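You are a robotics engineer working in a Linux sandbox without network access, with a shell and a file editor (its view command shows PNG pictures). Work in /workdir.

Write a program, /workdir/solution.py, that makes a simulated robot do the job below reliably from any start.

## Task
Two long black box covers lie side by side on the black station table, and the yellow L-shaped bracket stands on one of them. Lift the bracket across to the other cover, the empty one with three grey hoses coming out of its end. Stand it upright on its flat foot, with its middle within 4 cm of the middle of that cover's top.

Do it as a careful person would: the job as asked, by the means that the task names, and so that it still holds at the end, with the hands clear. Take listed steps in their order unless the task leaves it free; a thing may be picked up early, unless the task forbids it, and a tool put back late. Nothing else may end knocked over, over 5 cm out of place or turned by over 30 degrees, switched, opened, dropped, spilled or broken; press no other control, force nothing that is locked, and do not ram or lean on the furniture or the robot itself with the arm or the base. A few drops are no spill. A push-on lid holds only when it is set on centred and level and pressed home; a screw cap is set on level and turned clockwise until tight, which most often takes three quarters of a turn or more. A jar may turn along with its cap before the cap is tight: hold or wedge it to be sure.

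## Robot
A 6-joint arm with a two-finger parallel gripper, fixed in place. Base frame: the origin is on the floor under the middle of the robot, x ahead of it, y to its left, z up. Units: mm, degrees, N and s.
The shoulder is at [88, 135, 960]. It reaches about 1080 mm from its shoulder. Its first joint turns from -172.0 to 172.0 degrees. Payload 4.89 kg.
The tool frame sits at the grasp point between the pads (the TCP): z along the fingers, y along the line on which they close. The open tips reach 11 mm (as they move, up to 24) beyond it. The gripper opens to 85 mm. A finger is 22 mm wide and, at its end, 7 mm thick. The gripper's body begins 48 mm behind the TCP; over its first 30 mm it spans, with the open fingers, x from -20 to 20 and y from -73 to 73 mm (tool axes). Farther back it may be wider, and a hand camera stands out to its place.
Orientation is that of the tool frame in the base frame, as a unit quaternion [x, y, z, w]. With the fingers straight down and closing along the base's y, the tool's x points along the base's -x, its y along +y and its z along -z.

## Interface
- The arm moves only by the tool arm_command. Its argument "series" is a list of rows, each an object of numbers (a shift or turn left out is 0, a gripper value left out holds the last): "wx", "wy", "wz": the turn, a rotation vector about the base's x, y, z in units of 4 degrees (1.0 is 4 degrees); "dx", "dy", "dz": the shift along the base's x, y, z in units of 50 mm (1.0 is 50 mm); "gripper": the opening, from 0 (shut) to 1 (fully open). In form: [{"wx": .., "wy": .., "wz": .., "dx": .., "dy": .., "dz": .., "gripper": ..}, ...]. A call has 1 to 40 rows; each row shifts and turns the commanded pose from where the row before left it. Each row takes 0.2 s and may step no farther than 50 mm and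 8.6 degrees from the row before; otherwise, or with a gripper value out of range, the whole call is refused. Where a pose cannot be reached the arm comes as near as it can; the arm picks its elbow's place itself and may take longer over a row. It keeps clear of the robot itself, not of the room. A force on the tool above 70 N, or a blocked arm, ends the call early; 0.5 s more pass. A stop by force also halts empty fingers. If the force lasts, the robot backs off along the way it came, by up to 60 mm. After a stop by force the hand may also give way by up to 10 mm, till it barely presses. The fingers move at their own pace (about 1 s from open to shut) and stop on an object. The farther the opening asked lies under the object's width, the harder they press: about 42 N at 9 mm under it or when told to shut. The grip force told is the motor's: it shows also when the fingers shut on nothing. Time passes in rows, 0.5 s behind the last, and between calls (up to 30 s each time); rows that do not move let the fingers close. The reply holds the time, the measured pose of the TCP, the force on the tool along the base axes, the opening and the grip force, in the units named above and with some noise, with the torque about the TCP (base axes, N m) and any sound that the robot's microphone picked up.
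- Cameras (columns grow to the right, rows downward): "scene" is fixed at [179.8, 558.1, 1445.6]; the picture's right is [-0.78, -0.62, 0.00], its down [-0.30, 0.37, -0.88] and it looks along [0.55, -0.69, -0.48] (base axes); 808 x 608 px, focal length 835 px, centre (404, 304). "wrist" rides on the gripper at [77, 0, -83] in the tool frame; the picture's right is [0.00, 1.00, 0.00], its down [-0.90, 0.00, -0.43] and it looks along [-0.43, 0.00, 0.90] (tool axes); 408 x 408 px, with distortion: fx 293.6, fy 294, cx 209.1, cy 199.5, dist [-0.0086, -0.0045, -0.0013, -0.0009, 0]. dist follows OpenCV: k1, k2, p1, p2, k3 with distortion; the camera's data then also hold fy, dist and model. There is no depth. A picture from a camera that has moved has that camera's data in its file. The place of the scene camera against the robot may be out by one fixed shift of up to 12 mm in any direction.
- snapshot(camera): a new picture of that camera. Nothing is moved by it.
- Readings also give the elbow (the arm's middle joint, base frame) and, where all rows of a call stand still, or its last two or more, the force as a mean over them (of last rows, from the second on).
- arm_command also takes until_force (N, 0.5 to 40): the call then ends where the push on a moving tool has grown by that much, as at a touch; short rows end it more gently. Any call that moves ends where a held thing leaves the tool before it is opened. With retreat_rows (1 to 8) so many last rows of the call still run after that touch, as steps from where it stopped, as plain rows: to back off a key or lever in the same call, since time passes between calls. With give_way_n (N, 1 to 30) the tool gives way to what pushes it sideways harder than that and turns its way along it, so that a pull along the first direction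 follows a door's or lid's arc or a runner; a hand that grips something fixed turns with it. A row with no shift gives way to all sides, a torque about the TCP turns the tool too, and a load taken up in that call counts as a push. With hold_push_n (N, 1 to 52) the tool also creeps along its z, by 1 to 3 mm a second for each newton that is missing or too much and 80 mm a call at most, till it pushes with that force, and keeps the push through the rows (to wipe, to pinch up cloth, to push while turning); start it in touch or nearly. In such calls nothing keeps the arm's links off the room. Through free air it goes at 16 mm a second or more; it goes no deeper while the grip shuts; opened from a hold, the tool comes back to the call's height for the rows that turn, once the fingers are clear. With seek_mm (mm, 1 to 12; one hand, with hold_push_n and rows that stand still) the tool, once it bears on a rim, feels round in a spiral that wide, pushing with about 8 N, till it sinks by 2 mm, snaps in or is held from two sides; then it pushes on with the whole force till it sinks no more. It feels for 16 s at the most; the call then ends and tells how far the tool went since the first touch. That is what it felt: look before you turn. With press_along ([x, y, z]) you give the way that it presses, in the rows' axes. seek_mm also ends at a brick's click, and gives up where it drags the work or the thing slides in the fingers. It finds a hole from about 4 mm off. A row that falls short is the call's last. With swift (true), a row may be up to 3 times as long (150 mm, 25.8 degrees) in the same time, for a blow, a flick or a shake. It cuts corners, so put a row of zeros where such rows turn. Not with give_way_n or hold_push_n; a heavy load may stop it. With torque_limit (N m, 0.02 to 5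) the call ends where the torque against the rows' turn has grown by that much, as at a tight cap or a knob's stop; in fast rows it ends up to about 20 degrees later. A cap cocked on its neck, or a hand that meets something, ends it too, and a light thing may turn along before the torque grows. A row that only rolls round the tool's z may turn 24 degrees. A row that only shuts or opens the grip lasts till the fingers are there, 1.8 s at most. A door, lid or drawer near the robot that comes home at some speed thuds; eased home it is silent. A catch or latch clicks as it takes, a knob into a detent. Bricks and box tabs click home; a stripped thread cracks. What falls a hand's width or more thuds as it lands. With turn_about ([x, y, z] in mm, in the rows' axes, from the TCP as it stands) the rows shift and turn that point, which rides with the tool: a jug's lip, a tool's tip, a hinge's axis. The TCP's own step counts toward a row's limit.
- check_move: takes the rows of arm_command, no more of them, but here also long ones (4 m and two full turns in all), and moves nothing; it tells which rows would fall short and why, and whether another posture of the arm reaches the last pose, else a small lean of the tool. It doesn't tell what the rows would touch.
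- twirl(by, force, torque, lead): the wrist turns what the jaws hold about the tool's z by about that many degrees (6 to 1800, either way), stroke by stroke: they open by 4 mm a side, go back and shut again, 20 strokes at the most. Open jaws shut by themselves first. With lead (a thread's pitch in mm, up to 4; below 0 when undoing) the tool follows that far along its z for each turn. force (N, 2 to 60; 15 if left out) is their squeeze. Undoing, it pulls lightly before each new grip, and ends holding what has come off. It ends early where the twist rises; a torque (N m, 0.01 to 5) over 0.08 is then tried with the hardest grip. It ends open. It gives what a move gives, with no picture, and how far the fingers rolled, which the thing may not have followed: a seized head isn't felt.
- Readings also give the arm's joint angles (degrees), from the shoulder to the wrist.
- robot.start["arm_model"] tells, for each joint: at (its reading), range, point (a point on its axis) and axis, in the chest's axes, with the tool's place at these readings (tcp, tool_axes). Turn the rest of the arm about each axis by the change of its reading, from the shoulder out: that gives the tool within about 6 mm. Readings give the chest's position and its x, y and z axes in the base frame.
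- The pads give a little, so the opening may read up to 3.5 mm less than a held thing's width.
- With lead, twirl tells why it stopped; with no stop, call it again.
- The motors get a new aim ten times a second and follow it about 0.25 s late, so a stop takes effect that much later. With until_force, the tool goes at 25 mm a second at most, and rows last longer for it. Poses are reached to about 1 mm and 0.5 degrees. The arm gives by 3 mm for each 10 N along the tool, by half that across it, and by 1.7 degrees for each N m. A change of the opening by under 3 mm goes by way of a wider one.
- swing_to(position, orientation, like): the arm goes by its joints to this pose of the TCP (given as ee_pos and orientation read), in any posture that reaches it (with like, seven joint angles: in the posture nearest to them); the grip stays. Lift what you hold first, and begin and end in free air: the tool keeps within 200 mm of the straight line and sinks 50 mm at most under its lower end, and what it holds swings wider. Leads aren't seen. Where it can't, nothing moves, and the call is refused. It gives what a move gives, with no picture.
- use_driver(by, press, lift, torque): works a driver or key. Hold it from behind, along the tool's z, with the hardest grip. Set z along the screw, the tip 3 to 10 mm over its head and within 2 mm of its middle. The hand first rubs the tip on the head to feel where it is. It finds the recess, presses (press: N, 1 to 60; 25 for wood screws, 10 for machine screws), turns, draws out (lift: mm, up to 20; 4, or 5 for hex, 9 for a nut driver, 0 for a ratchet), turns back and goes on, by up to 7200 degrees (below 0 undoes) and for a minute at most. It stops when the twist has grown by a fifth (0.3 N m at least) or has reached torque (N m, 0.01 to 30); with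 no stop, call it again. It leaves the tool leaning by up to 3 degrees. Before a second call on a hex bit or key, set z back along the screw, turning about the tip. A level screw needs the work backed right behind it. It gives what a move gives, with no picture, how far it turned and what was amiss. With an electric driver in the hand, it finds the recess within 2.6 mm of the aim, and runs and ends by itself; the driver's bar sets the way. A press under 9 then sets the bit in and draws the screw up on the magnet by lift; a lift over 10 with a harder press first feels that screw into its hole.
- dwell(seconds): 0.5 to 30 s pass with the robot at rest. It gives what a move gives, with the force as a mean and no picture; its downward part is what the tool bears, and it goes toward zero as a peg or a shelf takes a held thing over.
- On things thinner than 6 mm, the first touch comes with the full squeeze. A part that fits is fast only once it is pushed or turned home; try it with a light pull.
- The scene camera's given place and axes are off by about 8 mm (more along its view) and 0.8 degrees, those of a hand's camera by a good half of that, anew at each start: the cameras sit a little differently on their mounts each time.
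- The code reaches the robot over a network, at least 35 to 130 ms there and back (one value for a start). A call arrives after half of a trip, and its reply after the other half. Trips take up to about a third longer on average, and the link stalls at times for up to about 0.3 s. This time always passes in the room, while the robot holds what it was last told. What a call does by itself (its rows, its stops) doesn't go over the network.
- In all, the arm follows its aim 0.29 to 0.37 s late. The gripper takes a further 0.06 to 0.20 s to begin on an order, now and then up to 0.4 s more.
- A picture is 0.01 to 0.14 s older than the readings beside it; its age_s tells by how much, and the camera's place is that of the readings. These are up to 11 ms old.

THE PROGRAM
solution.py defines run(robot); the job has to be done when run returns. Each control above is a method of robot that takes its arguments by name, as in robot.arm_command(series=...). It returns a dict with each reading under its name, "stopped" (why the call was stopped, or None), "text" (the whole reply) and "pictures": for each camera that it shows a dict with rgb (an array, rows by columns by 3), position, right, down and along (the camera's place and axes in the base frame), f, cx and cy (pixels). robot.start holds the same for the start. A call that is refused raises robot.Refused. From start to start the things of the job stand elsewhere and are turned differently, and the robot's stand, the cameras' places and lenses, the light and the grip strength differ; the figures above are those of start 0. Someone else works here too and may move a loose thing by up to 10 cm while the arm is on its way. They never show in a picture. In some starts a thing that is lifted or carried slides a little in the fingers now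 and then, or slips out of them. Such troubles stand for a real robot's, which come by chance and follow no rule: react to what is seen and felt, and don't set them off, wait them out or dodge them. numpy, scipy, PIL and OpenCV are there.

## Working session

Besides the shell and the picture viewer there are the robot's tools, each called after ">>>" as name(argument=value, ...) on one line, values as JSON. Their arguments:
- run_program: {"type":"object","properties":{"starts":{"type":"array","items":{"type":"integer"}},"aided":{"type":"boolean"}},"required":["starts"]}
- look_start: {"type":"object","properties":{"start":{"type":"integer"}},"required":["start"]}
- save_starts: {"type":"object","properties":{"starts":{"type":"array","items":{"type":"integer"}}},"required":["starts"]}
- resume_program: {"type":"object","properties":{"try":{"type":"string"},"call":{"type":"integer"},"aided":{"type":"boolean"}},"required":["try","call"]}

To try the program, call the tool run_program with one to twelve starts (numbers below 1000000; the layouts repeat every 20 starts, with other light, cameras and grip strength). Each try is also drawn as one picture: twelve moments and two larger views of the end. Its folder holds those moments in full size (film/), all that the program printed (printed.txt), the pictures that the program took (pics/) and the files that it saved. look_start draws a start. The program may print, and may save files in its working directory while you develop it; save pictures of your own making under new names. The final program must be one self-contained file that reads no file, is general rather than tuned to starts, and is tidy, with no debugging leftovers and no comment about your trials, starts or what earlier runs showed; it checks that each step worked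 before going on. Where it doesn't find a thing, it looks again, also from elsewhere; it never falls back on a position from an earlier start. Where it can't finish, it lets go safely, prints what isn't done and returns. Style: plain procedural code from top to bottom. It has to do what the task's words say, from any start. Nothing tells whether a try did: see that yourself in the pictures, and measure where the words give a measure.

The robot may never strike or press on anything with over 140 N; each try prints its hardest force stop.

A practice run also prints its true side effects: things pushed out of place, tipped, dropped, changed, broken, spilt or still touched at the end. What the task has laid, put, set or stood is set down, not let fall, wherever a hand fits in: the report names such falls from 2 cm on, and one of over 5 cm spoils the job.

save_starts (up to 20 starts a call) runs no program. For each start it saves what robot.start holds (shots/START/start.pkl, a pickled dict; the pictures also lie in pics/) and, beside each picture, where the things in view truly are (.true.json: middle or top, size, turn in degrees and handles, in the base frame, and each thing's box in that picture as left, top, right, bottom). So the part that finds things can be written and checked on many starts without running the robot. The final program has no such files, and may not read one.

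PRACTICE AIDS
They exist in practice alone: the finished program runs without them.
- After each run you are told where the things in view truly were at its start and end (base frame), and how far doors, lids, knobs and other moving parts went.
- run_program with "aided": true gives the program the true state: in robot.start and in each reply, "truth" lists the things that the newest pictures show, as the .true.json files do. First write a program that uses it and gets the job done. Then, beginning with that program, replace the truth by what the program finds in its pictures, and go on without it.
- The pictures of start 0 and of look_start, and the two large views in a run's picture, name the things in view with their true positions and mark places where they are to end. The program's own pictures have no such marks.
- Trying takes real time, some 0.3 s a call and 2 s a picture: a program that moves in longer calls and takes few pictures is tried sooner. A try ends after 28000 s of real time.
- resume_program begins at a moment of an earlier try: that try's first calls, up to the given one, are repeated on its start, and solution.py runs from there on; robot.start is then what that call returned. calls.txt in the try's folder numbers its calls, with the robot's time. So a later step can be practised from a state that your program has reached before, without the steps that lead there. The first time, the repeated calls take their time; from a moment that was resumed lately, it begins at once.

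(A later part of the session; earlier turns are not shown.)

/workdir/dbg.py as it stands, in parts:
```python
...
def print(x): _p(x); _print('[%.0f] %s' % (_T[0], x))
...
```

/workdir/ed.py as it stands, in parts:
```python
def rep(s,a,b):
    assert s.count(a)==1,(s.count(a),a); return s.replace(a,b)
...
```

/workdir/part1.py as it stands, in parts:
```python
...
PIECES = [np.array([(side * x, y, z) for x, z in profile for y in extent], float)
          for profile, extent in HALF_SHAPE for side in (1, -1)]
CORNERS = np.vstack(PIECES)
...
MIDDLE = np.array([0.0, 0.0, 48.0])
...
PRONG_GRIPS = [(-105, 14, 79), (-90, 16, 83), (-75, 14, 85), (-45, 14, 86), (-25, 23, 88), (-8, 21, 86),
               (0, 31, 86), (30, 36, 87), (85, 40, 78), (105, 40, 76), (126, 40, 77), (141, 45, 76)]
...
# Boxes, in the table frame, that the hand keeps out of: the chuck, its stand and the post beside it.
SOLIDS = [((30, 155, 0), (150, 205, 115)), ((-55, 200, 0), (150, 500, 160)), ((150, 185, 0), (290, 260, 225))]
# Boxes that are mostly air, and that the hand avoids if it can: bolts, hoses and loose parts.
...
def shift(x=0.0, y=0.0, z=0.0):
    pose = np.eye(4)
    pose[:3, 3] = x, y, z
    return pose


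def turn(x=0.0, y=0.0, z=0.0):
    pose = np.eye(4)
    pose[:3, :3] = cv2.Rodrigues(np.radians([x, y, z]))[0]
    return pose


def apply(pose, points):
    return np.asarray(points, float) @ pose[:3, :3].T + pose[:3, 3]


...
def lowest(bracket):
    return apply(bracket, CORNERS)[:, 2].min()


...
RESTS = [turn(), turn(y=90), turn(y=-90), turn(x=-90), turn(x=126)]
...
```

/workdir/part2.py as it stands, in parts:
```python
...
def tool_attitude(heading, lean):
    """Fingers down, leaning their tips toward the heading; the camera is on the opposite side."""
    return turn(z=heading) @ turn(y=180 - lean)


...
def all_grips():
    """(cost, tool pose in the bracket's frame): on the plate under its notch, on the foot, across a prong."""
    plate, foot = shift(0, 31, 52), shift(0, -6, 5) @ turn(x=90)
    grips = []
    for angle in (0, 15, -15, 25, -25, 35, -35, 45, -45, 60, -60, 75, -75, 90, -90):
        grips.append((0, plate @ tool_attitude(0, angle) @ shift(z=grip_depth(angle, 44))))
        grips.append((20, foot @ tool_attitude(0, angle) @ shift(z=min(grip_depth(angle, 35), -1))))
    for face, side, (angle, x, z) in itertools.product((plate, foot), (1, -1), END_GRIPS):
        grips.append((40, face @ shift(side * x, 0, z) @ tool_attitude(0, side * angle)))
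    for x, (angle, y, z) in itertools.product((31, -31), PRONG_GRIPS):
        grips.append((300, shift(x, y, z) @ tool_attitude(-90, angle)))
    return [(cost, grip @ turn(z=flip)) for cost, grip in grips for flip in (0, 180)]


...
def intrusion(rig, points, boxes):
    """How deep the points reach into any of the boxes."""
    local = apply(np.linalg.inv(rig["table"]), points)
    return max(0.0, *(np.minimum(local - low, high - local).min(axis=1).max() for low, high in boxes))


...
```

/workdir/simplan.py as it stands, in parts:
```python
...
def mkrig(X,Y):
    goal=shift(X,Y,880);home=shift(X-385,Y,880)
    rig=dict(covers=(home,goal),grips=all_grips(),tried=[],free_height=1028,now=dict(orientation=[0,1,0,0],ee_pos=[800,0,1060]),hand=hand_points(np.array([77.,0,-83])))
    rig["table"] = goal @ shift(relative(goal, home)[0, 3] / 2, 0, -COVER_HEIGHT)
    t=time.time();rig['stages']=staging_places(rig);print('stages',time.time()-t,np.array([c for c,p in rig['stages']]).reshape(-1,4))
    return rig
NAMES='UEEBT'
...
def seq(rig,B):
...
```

```bash
cd /workdir && cat t19.py; echo ------; cat t21.py; echo -----; cat mkresume2.py; echo ----; cat simplan.py; echo ---; cat ed.py; ls runs | tail -30
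```

```text
import sys
sys.argv=['','024_start7002','49','54']
exec(open('mkresume2.py').read().split("A=lambda")[0])
B=p; H,G=home,goal
exec(open('simplan.py').read().split("if __name__")[0])
rig=mkrig(990,20); rig['covers']=(H,G); rig["table"] = G @ shift(relative(G, H)[0, 3] / 2, 0, -COVER_HEIGHT); rig['stages']=staging_places(rig)
print(f(relative(rig['table'],B)))
for i,(c,g) in enumerate(rig['grips']):
    T=B@g; pc=pose_cost(rig,T,lowest(B))
    if pc<np.inf:
        before=T@shift(z=-110)
        print(i,c,round(pc),g[:3,3],T[:3,3],tool_angles(T),[ok(x) for x in way_to(rig,before)+[before,T]],[k for k,(pcst,pl) in enumerate(rig['stages']) if pcst+pose_cost(rig,pl@g,lowest(pl))<np.inf])
    elif 180-tilt_of(T)<50:
        pts=np.vstack([apply(T @ shift(z=-back), rig["hand"]) for back in (0, 50, 100)])
        print('    no',i,c,g[:3,3],tool_angles(T),'cover',hits_cover(rig,pts),'solids',[round(intrusion(rig,pts,[s])) for s in SOLIDS],'floor %.0f'%(pts[:,2].min()-lowest(B)))
print(seq(rig,B))
pickle.dump((B,H,G),open('t19.pkl','wb'))
------
import sys
sys.argv=['','024_start7002']
exec(open('mkresume2.py').read().split("A=lambda")[0])
import re
table=shift(990-192.5,20,750)
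def draw(v,table,K):
    im=cv2.resize(v['rgb'][:,:,::-1].copy(),None,fx=K,fy=K,interpolation=cv2.INTER_CUBIC); im=(255*(im/255)**0.6).astype(np.uint8)
    for (lo,hi),col in zip(SOLIDS,[(0,0,255),(0,255,0),(255,0,0),(255,0,255),(0,255,255),(255,255,0)]):
        C=np.array(list(itertools.product(*zip(lo,hi))),float)
        for i,j in itertools.combinations(range(8),2):
            if np.count_nonzero(C[i]!=C[j])==1:
                P=(to_pixels(v,apply(table,np.linspace(C[i],C[j],8)))+.5)*K; cv2.polylines(im,[P.astype(np.int32)],False,col,1,cv2.LINE_AA)
    c=(to_pixels(v,apply(table,(60,190,80)))+.5)*K
    return cv2.getRectSubPix(im,(700,700),tuple(c))
def _P(p, e):
    T = shift(*p); T[:3, :3] = Rotation.from_euler('ZYX', e, degrees=True).as_matrix(); return T
q,cov,m9,b9=pickle.load(open('t11.pkl','rb')); L=pickle.load(open('runs/016_start109/log.pkl','rb')); t9=shift(1040-192.5,-30,750)
ims=[draw(make_view(pic(run,54),m),table,3),draw(make_view(L[78][2]['pictures']['wrist'],m9),t9,3),draw(make_view(L[75][2]['pictures']['wrist'],m9),t9,3),draw(make_view(L[85][2]['pictures']['scene']),t9,3)]
cv2.imwrite('z.png',np.vstack([np.hstack(ims[:2]),np.hstack(ims[2:])]))
-----
# practice harness for clean tries: recompute what the try had measured from its pictures
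import sys
run=sys.argv[1]
exec(open('t14.py').read().split("if __name__")[0]); exec(open('part2.py').read().replace('def run(','def _r('))
ns=[int(x.split('/')[-1][:3]) for x in sorted(glob.glob(f'runs/{run}/pics/*wrist.png'))][1:6]
views=[]
for n in ns[:3]:
    s,b,v=detect_bracket(make_view(pic(run,n))); views.append(v)
s,b,m=fit_mount(views,b); print(s,f(b),m[:3,3])
rough=[c for c in detect_covers(make_view(pic(run,1)),b[:3,3]) if not is_over(c,b)][0]
goal=detect_covers(make_view(pic(run,ns[3]),m),rough[:3,3],200.,1.)[0]
opp=goal@shift(relative(goal,b)[0,3])
home=next((h for h in detect_covers(make_view(pic(run,ns[4]),m),opp[:3,3],250.) if is_over(h,b)),opp); print(goal[:3,3],home[:3,3])
for n in map(int,sys.argv[2:]):
    s,p,_=detect_bracket(make_view(pic(run,n),m)); print(n,'%.2f'%s,f(p))
A=lambda T:'np.array(%s)'%T.tolist()
h=f'''

def survey_bracket(rig):
    rig["mount"] = {A(m)}; return {A(b)}
def find_covers(rig, b): return {A(home)}, {A(goal)}
'''+"def _once"+open('mkresume.py').read().split("def _once")[1].split("'''")[0]
open('solution.py','w').write(open('part1.py').read()+open('part2.py').read()+h+open('dbg.py').read())
----
import warnings;warnings.simplefilter('ignore')
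import time,collections,sys
exec(open('part1.py').read()+open('part2.py').read())
np.set_printoptions(suppress=True,precision=1,linewidth=200)
def ok(T):
    W=T[:3,3]-242*T[:3,2]-[60,0,960]; r=np.hypot(*W[:2]); th=np.arctan2(W[1],W[0])-np.arcsin(134/r)
    n=np.array([-np.sin(th),np.cos(th),0]); a=np.cross(T[:3,2],n); a/=np.linalg.norm(a)
    W1=W-100*a-134*n
    return np.linalg.norm(W1)<815
calls=[0]
def reachable(rig,*poses):
    calls[0]+=1
    assert len(rows_through([shift(700,0,1100)@tool_attitude(55,0),*poses],500,60))<40
    return all(ok(T) for T in poses)
def mkrig(X,Y):
    goal=shift(X,Y,880);home=shift(X-385,Y,880)
    rig=dict(covers=(home,goal),grips=all_grips(),tried=[],free_height=1028,now=dict(orientation=[0,1,0,0],ee_pos=[800,0,1060]),hand=hand_points(np.array([77.,0,-83])))
    rig["table"] = goal @ shift(relative(goal, home)[0, 3] / 2, 0, -COVER_HEIGHT)
    t=time.time();rig['stages']=staging_places(rig);print('stages',time.time()-t,np.array([c for c,p in rig['stages']]).reshape(-1,4))
    return rig
NAMES='UEEBT'
def name(B): return NAMES[int(np.argmax([B[2,:3]@R[2,:3] for R in RESTS]))]
def gname(rig,g): return {0:'p',20:'f',40:'e'}.get([c for c,x in rig['grips'] if x is g][0],'r')
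def seq(rig,B):
    out=name(B)
    for _ in range(7):
        p=plan_transfer(rig,B)
        if p is None: return out+' STUCK'
        bf,ac=carry_route(rig,p[0],B,p[1])
        h=max([lowest(t@np.linalg.inv(p[0])) for t in bf],default=1000)-750
        B=p[1]
        if 10<tilt_of(B)<30: B=shift(*B[:2,3],750)@turn(z=heading_of(B[:,0]))
        if not on_table(rig,B): return out+' -%s%.0f> goal'%(gname(rig,p[0]),180-tilt_of(B@p[0]))
        out+=' -%s%s> %s'%(gname(rig,p[0]),'' if h<45 else '^',name(B))
    return out+' LOOP'
if __name__=='__main__':
  rng=np.random.default_rng(1)
  for X,Y in ((1040,20),(1040,-30),(990,-30)):
    rig=mkrig(X,Y); C=collections.Counter(); stuck=[]
    for it in range(int(sys.argv[1])):
        k=rng.integers(5); yaw=rng.uniform(0,360);A=turn(z=yaw)@RESTS[k]@shift(*-MIDDLE); P=apply(A,CORNERS)
        lo,hi=-121-P[:,0].min(),120-P[:,0].max(); x=np.clip(rng.uniform(lo-15,hi+15),lo,hi); y=rng.uniform(-110,110)
        s=seq(rig,rig['table']@shift(x,y,-lowest(A))@A); C[s]+=1
        if 'STUCK' in s: stuck.append((NAMES[k],round(yaw),round(x-lo),round(hi-x)))
    for k in range(5):
        for c in (0,1):
            for yaw in range(10,360,45):
                A=turn(z=yaw)@RESTS[k]@shift(*-MIDDLE); C[['home ','goal '][c]+seq(rig,rig['covers'][c]@shift(0,50,-lowest(A))@A)]+=1
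    for s,n in sorted(C.items()): print(n,s)
    print(sorted(stuck))
---
def rep(s,a,b):
    assert s.count(a)==1,(s.count(a),a); return s.replace(a,b)
def between(s,a,b,new):
    i=s.index(a); j=s.index(b,i); return s[:i]+new+s[j:]
020_start3011
020_start3012
020_start3013
021_start51014
021_start51015
021_start51016
021_start51017
021_start51018
021_start51019
021_start51020
021_start51022
021_start51024
021_start51025
021_start51027
021_start51029
022_start3009
023_start3009
024_start7000
024_start7001
024_start7002
024_start7003
024_start7004
024_start7005
024_start7006
024_start7007
024_start7008
024_start7009
024_start7010
024_start7011
025_start7002
```

```bash
cd /workdir && ls runs/024_start7002 runs/024_start7002/film; cat runs/024_start7002/printed.txt; cat runs/024_start7002/calls.txt | cut -c1-200 | head -80
```

```text
runs/024_start7002:
calls.txt
film
film.png
pics
printed.txt
solution.py

runs/024_start7002/film:
00_0s.png
01_0s.png
02_9s.png
03_14s.png
04_23s.png
05_29s.png
06_42s.png
07_48s.png
08_54s.png
09_60s.png
10_65s.png
11_68s.png
Looking again: the bracket slipped out of the fingers on the way.
Not done: no safe grip reaches the bracket as it lies.
1 0.1 s snapshot
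2 0.7 s check_move
3 3.5 s arm_command
4 3.7 s snapshot
5 4.1 s check_move
6 8.9 s arm_command
7 9.1 s snapshot
8 9.5 s check_move
9 12.7 s arm_command
10 12.8 s snapshot
11 14.2 s check_move
12 18.2 s arm_command
13 18.4 s snapshot
14 18.8 s check_move
15 22.8 s arm_command
16 22.9 s snapshot
17 24.0 s check_move
18 24.2 s check_move
19 24.4 s check_move
20 24.5 s check_move
21 24.7 s check_move
22 26.7 s arm_command
23 29.3 s arm_command
24 29.5 s snapshot
25 32.2 s arm_command
26 32.4 s snapshot
27 36.4 s arm_command
28 36.6 s snapshot
29 38.7 s arm_command
30 40.5 s arm_command
31 41.7 s dwell
32 41.9 s snapshot
33 45.4 s arm_command
34 47.6 s arm_command
35 50.0 s arm_command
36 50.2 s check_move
37 50.4 s snapshot
38 54.4 s arm_command
39 54.6 s check_move
40 58.9 s arm_command
41 59.0 s snapshot
42 60.0 s check_move
43 65.0 s arm_command
44 65.1 s snapshot
45 66.1 s check_move
46 66.3 s check_move
47 66.5 s check_move
48 66.6 s check_move
49 66.8 s check_move
50 66.9 s check_move
51 67.1 s check_move
52 67.3 s check_move
53 67.4 s check_move
54 67.6 s check_move
55 67.8 s check_move
56 67.9 s check_move
```

```bash
cd /workdir && python t19.py; cat runs/025_start7002/printed.txt | tail -30 | cut -c1-220; python t21.py
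```

```text
0.9836442118886337 mid[631.1 127.3 929.7][13. -0. -0.] low 881.7 [ -2.2   2.1 -13.3]
[992.1  21.3 881.7] [607.1  17.3 881.7]
49 1.00 mid[770.6 173.7 791.8][ 79.    0.  -89.8] low 750.6
54 1.00 mid[770.1 172.6 792. ][ 78.8   0.2 -89.8] low 750.6
stages 0.582831621170044 [[ 603.1  300.   603.   300. ]
 [ 999.   695.9  998.9  695.9]
 [ 999.   695.9  998.9  695.9]
 [1777.8 1434.8 1777.9 1434.8]
 [2234.9 3137.6 2234.8    inf]
 [1248.  1845.1 1248.  1845.1]]
mid[-29.5 151.3  40.2][ 78.8   0.2 -89.8] low -1.1
    no 2 20 [-0. -7.  5.] [78.8  0.2  0.2] cover False solids [0, 0, 0] floor 26
    no 3 20 [-0. -7.  5.] [-101.2   -0.2   -0.2] cover False solids [0, 40, 0] floor 26
6 20 17 [-0.3 -7.   5. ] [812.3 164.  798.8] [ 78.8 -14.8   0.2] [np.True_, np.True_, np.True_, np.True_, np.True_, np.True_] [13, 15]
    no 7 20 [-0.3 -7.   5. ] [-101.2   14.8   -0.2] cover False solids [0, 18, 0] floor 24
    no 10 20 [ 0.3 -7.   5. ] [78.9 15.2  0.2] cover False solids [14, 16, 0] floor 24
    no 11 20 [ 0.3 -7.   5. ] [-101.1  -15.2   -0.2] cover False solids [14, 66, 0] floor 24
    no 14 20 [-0.4 -6.9  5. ] [ 78.8 -24.8   0.2] cover False solids [2, 0, 0] floor 23
    no 15 20 [-0.4 -6.9  5. ] [-101.2   24.8   -0.2] cover False solids [2, 3, 0] floor 23
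    no 18 20 [ 0.4 -6.9  5. ] [78.9 25.2  0.2] cover False solids [22, 30, 0] floor 23
    no 19 20 [ 0.4 -6.9  5. ] [-101.1  -25.2   -0.2] cover False solids [22, 76, 0] floor 23
    no 22 20 [ -3.5 -11.    5. ] [ 78.7 -34.8   0.2] cover False solids [2, 0, 0] floor 28
    no 23 20 [ -3.5 -11.    5. ] [-101.3   34.8   -0.2] cover False solids [2, 0, 0] floor 28
    no 26 20 [  3.5 -11.    5. ] [78.9 35.2  0.2] cover False solids [25, 45, 0] floor 28
    no 27 20 [  3.5 -11.    5. ] [-101.1  -35.2   -0.2] cover False solids [25, 78, 0] floor 28
    no 30 20 [-10.7 -16.7   5. ] [ 78.7 -44.8   0.2] cover False solids [0, 0, 0] floor 34
    no 31 20 [-10.7 -16.7   5. ] [-101.3   44.8   -0.2] cover False solids [0, 0, 0] floor 34
    no 34 20 [ 10.7 -16.7   5. ] [79.  45.2  0.2] cover False solids [25, 58, 0] floor 34
    no 35 20 [ 10.7 -16.7   5. ] [-101.   -45.2   -0.2] cover False solids [25, 79, 0] floor 34
    no 84 300 [31. 14. 79.] [-11.2  15.2  -0.2] cover True solids [0, 48, 0] floor 3
    no 85 300 [31. 14. 79.] [168.8 -15.2   0.2] cover False solids [25, 48, 0] floor 3
    no 86 300 [31. 16. 83.] [-11.2   0.2  -0.2] cover True solids [0, 30, 0] floor 3
    no 87 300 [31. 16. 83.] [168.8  -0.2   0.2] cover False solids [18, 30, 0] floor 3
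    no 88 300 [31. 14. 85.] [-11.1 -14.8  -0.2] cover True solids [0, 21, 0] floor 3
    no 89 300 [31. 14. 85.] [168.9  14.8   0.2] cover True solids [0, 21, 0] floor 3
    no 90 300 [31. 14. 86.] [-10.9 -44.8  -0.3] cover True solids [0, 18, 0] floor 4
    no 91 300 [31. 14. 86.] [169.1  44.8   0.3] cover True solids [0, 18, 0] floor 4
    no 108 300 [-31.  14.  79.] [-11.2  15.2  -0.2] cover True solids [0, 0, 0] floor 3
109 300 20 [-31.  14.  79.] [733.6 148.1 778.2] [168.8 -15.2   0.2] [np.True_, np.True_, np.True_, np.True_, np.True_, np.True_] [12, 14, 15]
    no 110 300 [-31.  16.  83.] [-11.2   0.2  -0.2] cover True solids [0, 0, 0] floor 3
    no 111 300 [-31.  16.  83.] [168.8  -0.2   0.2] cover True solids [0, 0, 0] floor 3
    no 112 300 [-31.  14.  85.] [-11.1 -14.8  -0.2] cover True solids [0, 0, 0] floor 3
    no 113 300 [-31.  14.  85.] [168.9  14.8   0.2] cover True solids [0, 0, 0] floor 3
    no 114 300 [-31.  14.  86.] [-10.9 -44.8  -0.3] cover True solids [0, 0, 0] floor 4
    no 115 300 [-31.  14.  86.] [169.1  44.8   0.3] cover True solids [0, 0, 0] floor 4
B -f> B -f> E -p> E -p60> goal
[0] Looking again: resumed.
[66] Not done: no safe grip reaches the bracket as it lies.
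0.9836442118886337 mid[631.1 127.3 929.7][13. -0. -0.] low 881.7 [ -2.2   2.1 -13.3]
[992.1  21.3 881.7] [607.1  17.3 881.7]
```

View /workdir/z.png

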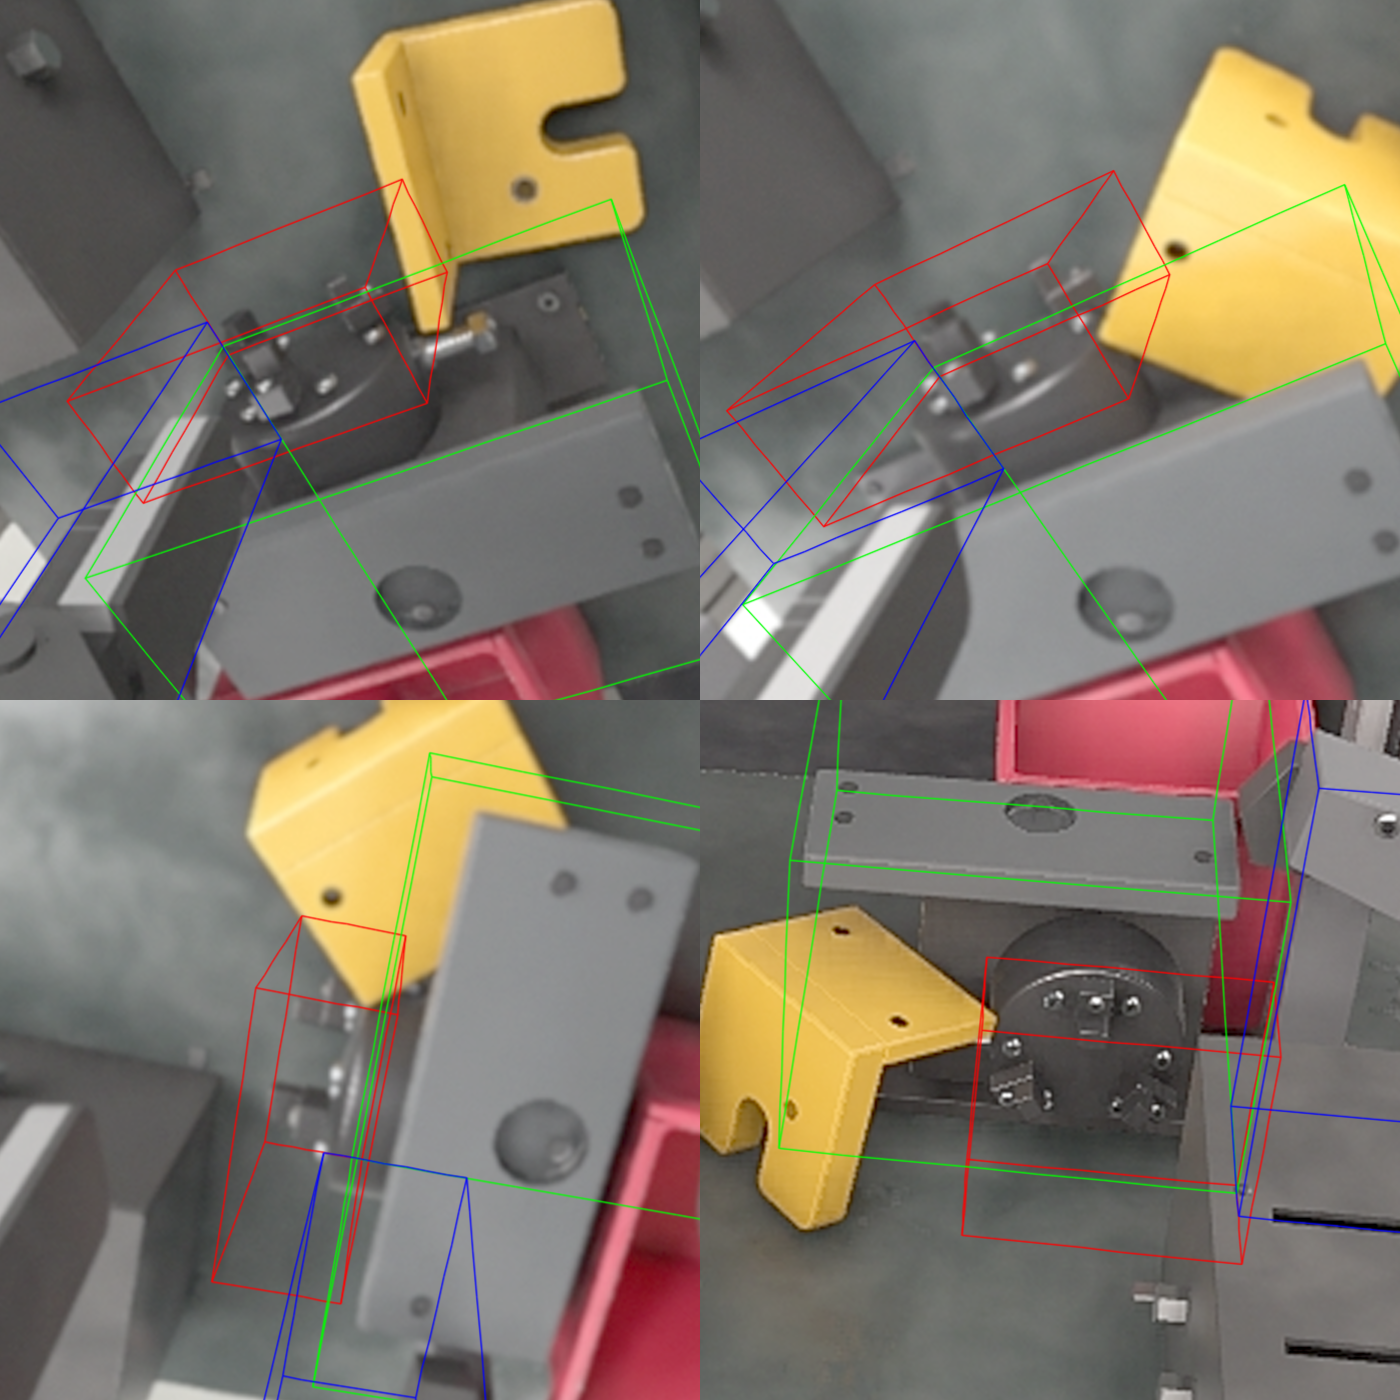

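```bash
cd /workdir && cat > t22.py <<'E'
exec(open('simplan.py').read().split("if __name__")[0])
rng=np.random.default_rng(2)
REAL=[((38,168,0),(150,205,115)),((-40,213,0),(150,500,160))]
rig=mkrig(990,20); C=collections.Counter(); stuck=[]; n=0
while n<int(sys.argv[1]):
    k=rng.choice([0,1,2,3,3,3,4]); yaw=rng.uniform(0,360);A=turn(z=yaw)@RESTS[k]@shift(*-MIDDLE); P=apply(A,CORNERS)
    lo,hi=-121-P[:,0].min(),120-P[:,0].max(); x=np.clip(rng.uniform(lo-5,hi+5),lo,hi); y=rng.uniform(90,170)
    B=rig['table']@shift(x,y,-lowest(A))@A
    pts=np.vstack([apply(B,np.linspace(a,b,5)) for p in PIECES for a,b in itertools.combinations(p,2)])
    if intrusion(rig,pts,REAL)>0: continue
    n+=1
    s=seq(rig,B); C[s]+=1
    if 'STUCK' in s or 'LOOP' in s: stuck.append((NAMES[k],round(yaw),round(x),round(y)))
for s,n in sorted(C.items()): print(n,s)
print(len(stuck),sorted(stuck))
E
time python t22.py 150 > a.txt
python - <<'E'
from ed import *
s=open('part1.py').read()
s=rep(s,"SOLIDS = [((30, 155, 0), (150, 205, 115)), ((-55, 200, 0), (150, 500, 160)),","SOLIDS = [((34, 161, 0), (150, 205, 115)), ((-52, 204, 0), (150, 500, 160)),")
open('part1.py','w').write(s)
s=open('part2.py').read()
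s=rep(s,"""    for x, (angle, y, z) in itertools.product((31, -31), PRONG_GRIPS):""","""    for face, side, angle in itertools.product((plate, foot), (1, -1), (0, 15)):
        grips.append((150, face @ shift(-side * 28, 0, 2) @ tool_attitude(0, side * angle)))
    for x, (angle, y, z) in itertools.product((31, -31), PRONG_GRIPS):""")
s=rep(s,'''"""(cost, tool pose in the bracket's frame): on the plate under its notch, on the foot, across a prong."""''','''"""(cost, tool pose in the bracket's frame): on plate or foot, centred, endwise or off centre; across a prong."""''')
open('part2.py','w').write(s)
E
python t22.py 150 > b.txt; tail -1 a.txt; echo; cat b.txt; python t19.py | grep -v "    no"
```

```text
21 [('B', 8, -26, 152), ('B', 88, 21, 119), ('B', 268, -72, 94), ('B', 292, -49, 146), ('E', 31, -4, 137), ('E', 67, -36, 146), ('E', 76, -40, 109), ('E', 85, -54, 100), ('E', 96, -36, 124), ('E', 107, 61, 153), ('E', 115, -60, 121), ('E', 124, 22, 149), ('E', 152, 26, 149), ('E', 221, -56, 163), ('E', 287, 67, 93), ('E', 312, -105, 127), ('T', 130, -3, 127), ('T', 159, -40, 145), ('T', 277, -51, 105), ('U', 36, -44, 135), ('U', 48, -41, 146)]

stages 0.66855788230896 [[ 603.1  300.   603.   300. ]
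 [ 999.   695.9  998.9  695.9]
 [ 999.   695.9  998.9  695.9]
 [1777.8 1434.8 1777.9 1434.8]
 [2234.9 3137.6 2234.8    inf]
 [1248.  1845.1 1248.  1845.1]]
33 B -f> B -f> E -p> E -p60> goal
3 B -f> E -p> E -p60> goal
3 B -f^> E -p> E -p60> goal
3 B -r> B -f> B -f> E -p> E -p60> goal
23 B -r> B -f> E -p> E -p60> goal
2 B -r> U -p> U -p15> goal
1 B -r^> B -f> B -f> E -p> E -p60> goal
1 B STUCK
4 E -e> E -p45> goal
3 E -e> E -p60> goal
1 E -e> E -p> E -p45> goal
2 E -e> E -p> E -p60> goal
5 E -f> E -p45> goal
8 E -f> E -p60> goal
2 E -p45> goal
9 E -p60> goal
3 E -p> E -p45> goal
8 E -p> E -p60> goal
10 E STUCK
3 T -r> T -r> U -p> U -p15> goal
3 T -r> U -p> U -p15> goal
1 T -r^> T -r> U -p> U -p15> goal
3 T STUCK
6 U -p15> goal
2 U -p> U -p15> goal
6 U -r> U -p15> goal
2 U STUCK
16 [('B', 268, -72, 94), ('E', 31, -4, 137), ('E', 67, -36, 146), ('E', 76, -40, 109), ('E', 85, -54, 100), ('E', 96, -36, 124), ('E', 107, 61, 153), ('E', 115, -60, 121), ('E', 152, 26, 149), ('E', 221, -56, 163), ('E', 312, -105, 127), ('T', 130, -3, 127), ('T', 159, -40, 145), ('T', 277, -51, 105), ('U', 36, -44, 135), ('U', 48, -41, 146)]
0.9836442118886337 mid[631.1 127.3 929.7][13. -0. -0.] low 881.7 [ -2.2   2.1 -13.3]
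[992.1  21.3 881.7] [607.1  17.3 881.7]
49 1.00 mid[770.6 173.7 791.8][ 79.    0.  -89.8] low 750.6
54 1.00 mid[770.1 172.6 792. ][ 78.8   0.2 -89.8] low 750.6
stages 0.6653392314910889 [[ 603.1  300.   603.   300. ]
 [ 999.   695.9  998.9  695.9]
 [ 999.   695.9  998.9  695.9]
 [1777.8 1434.8 1777.9 1434.8]
 [2234.9 3137.6 2234.8    inf]
 [1248.  1845.1 1248.  1845.1]]
mid[-29.5 151.3  40.2][ 78.8   0.2 -89.8] low -1.1
2 20 3 [-0. -7.  5.] [812.3 164.3 798.8] [78.8  0.2  0.2] [np.True_, np.True_, np.True_, np.True_, np.True_, np.True_] [12, 13, 15]
6 20 17 [-0.3 -7.   5. ] [812.3 164.  798.8] [ 78.8 -14.8   0.2] [np.True_, np.True_, np.True_, np.True_, np.True_, np.True_] [13, 15]
14 20 27 [-0.4 -6.9  5. ] [812.2 163.8 798.7] [ 78.8 -24.8   0.2] [np.True_, np.True_, np.True_, np.True_, np.True_, np.True_] [13, 15]
22 20 37 [ -3.5 -11.    5. ] [811.6 160.8 802.9] [ 78.7 -34.8   0.2] [np.True_, np.True_, np.True_, np.True_, np.True_, np.True_] [13, 15]
23 20 39 [ -3.5 -11.    5. ] [811.6 160.8 802.9] [-101.3   34.8   -0.2] [np.True_, np.True_, np.True_, np.True_, np.True_, np.True_] [13, 14, 15]
92 150 3 [-28.  -8.   5.] [806.9 136.8 800. ] [78.8  0.2  0.2] [np.True_, np.True_, np.True_, np.True_, np.True_, np.True_] [13, 15]
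94 150 17 [-28.  -8.   5.] [806.9 136.8 800. ] [ 78.8 -14.8   0.2] [np.True_, np.True_, np.True_, np.True_, np.True_, np.True_] [13, 15]
95 150 18 [-28.  -8.   5.] [806.9 136.8 800. ] [-101.2   14.8   -0.2] [np.True_, np.True_, np.True_, np.True_, np.True_, np.True_] [13, 14, 15]
125 300 20 [-31.  14.  79.] [733.6 148.1 778.2] [168.8 -15.2   0.2] [np.True_, np.True_, np.True_, np.True_, np.True_, np.True_] [12, 14, 15]
B -f> B -f> E -p> E -p60> goal
real	0m38.649s
user	0m38.665s
sys	0m0.058s
```

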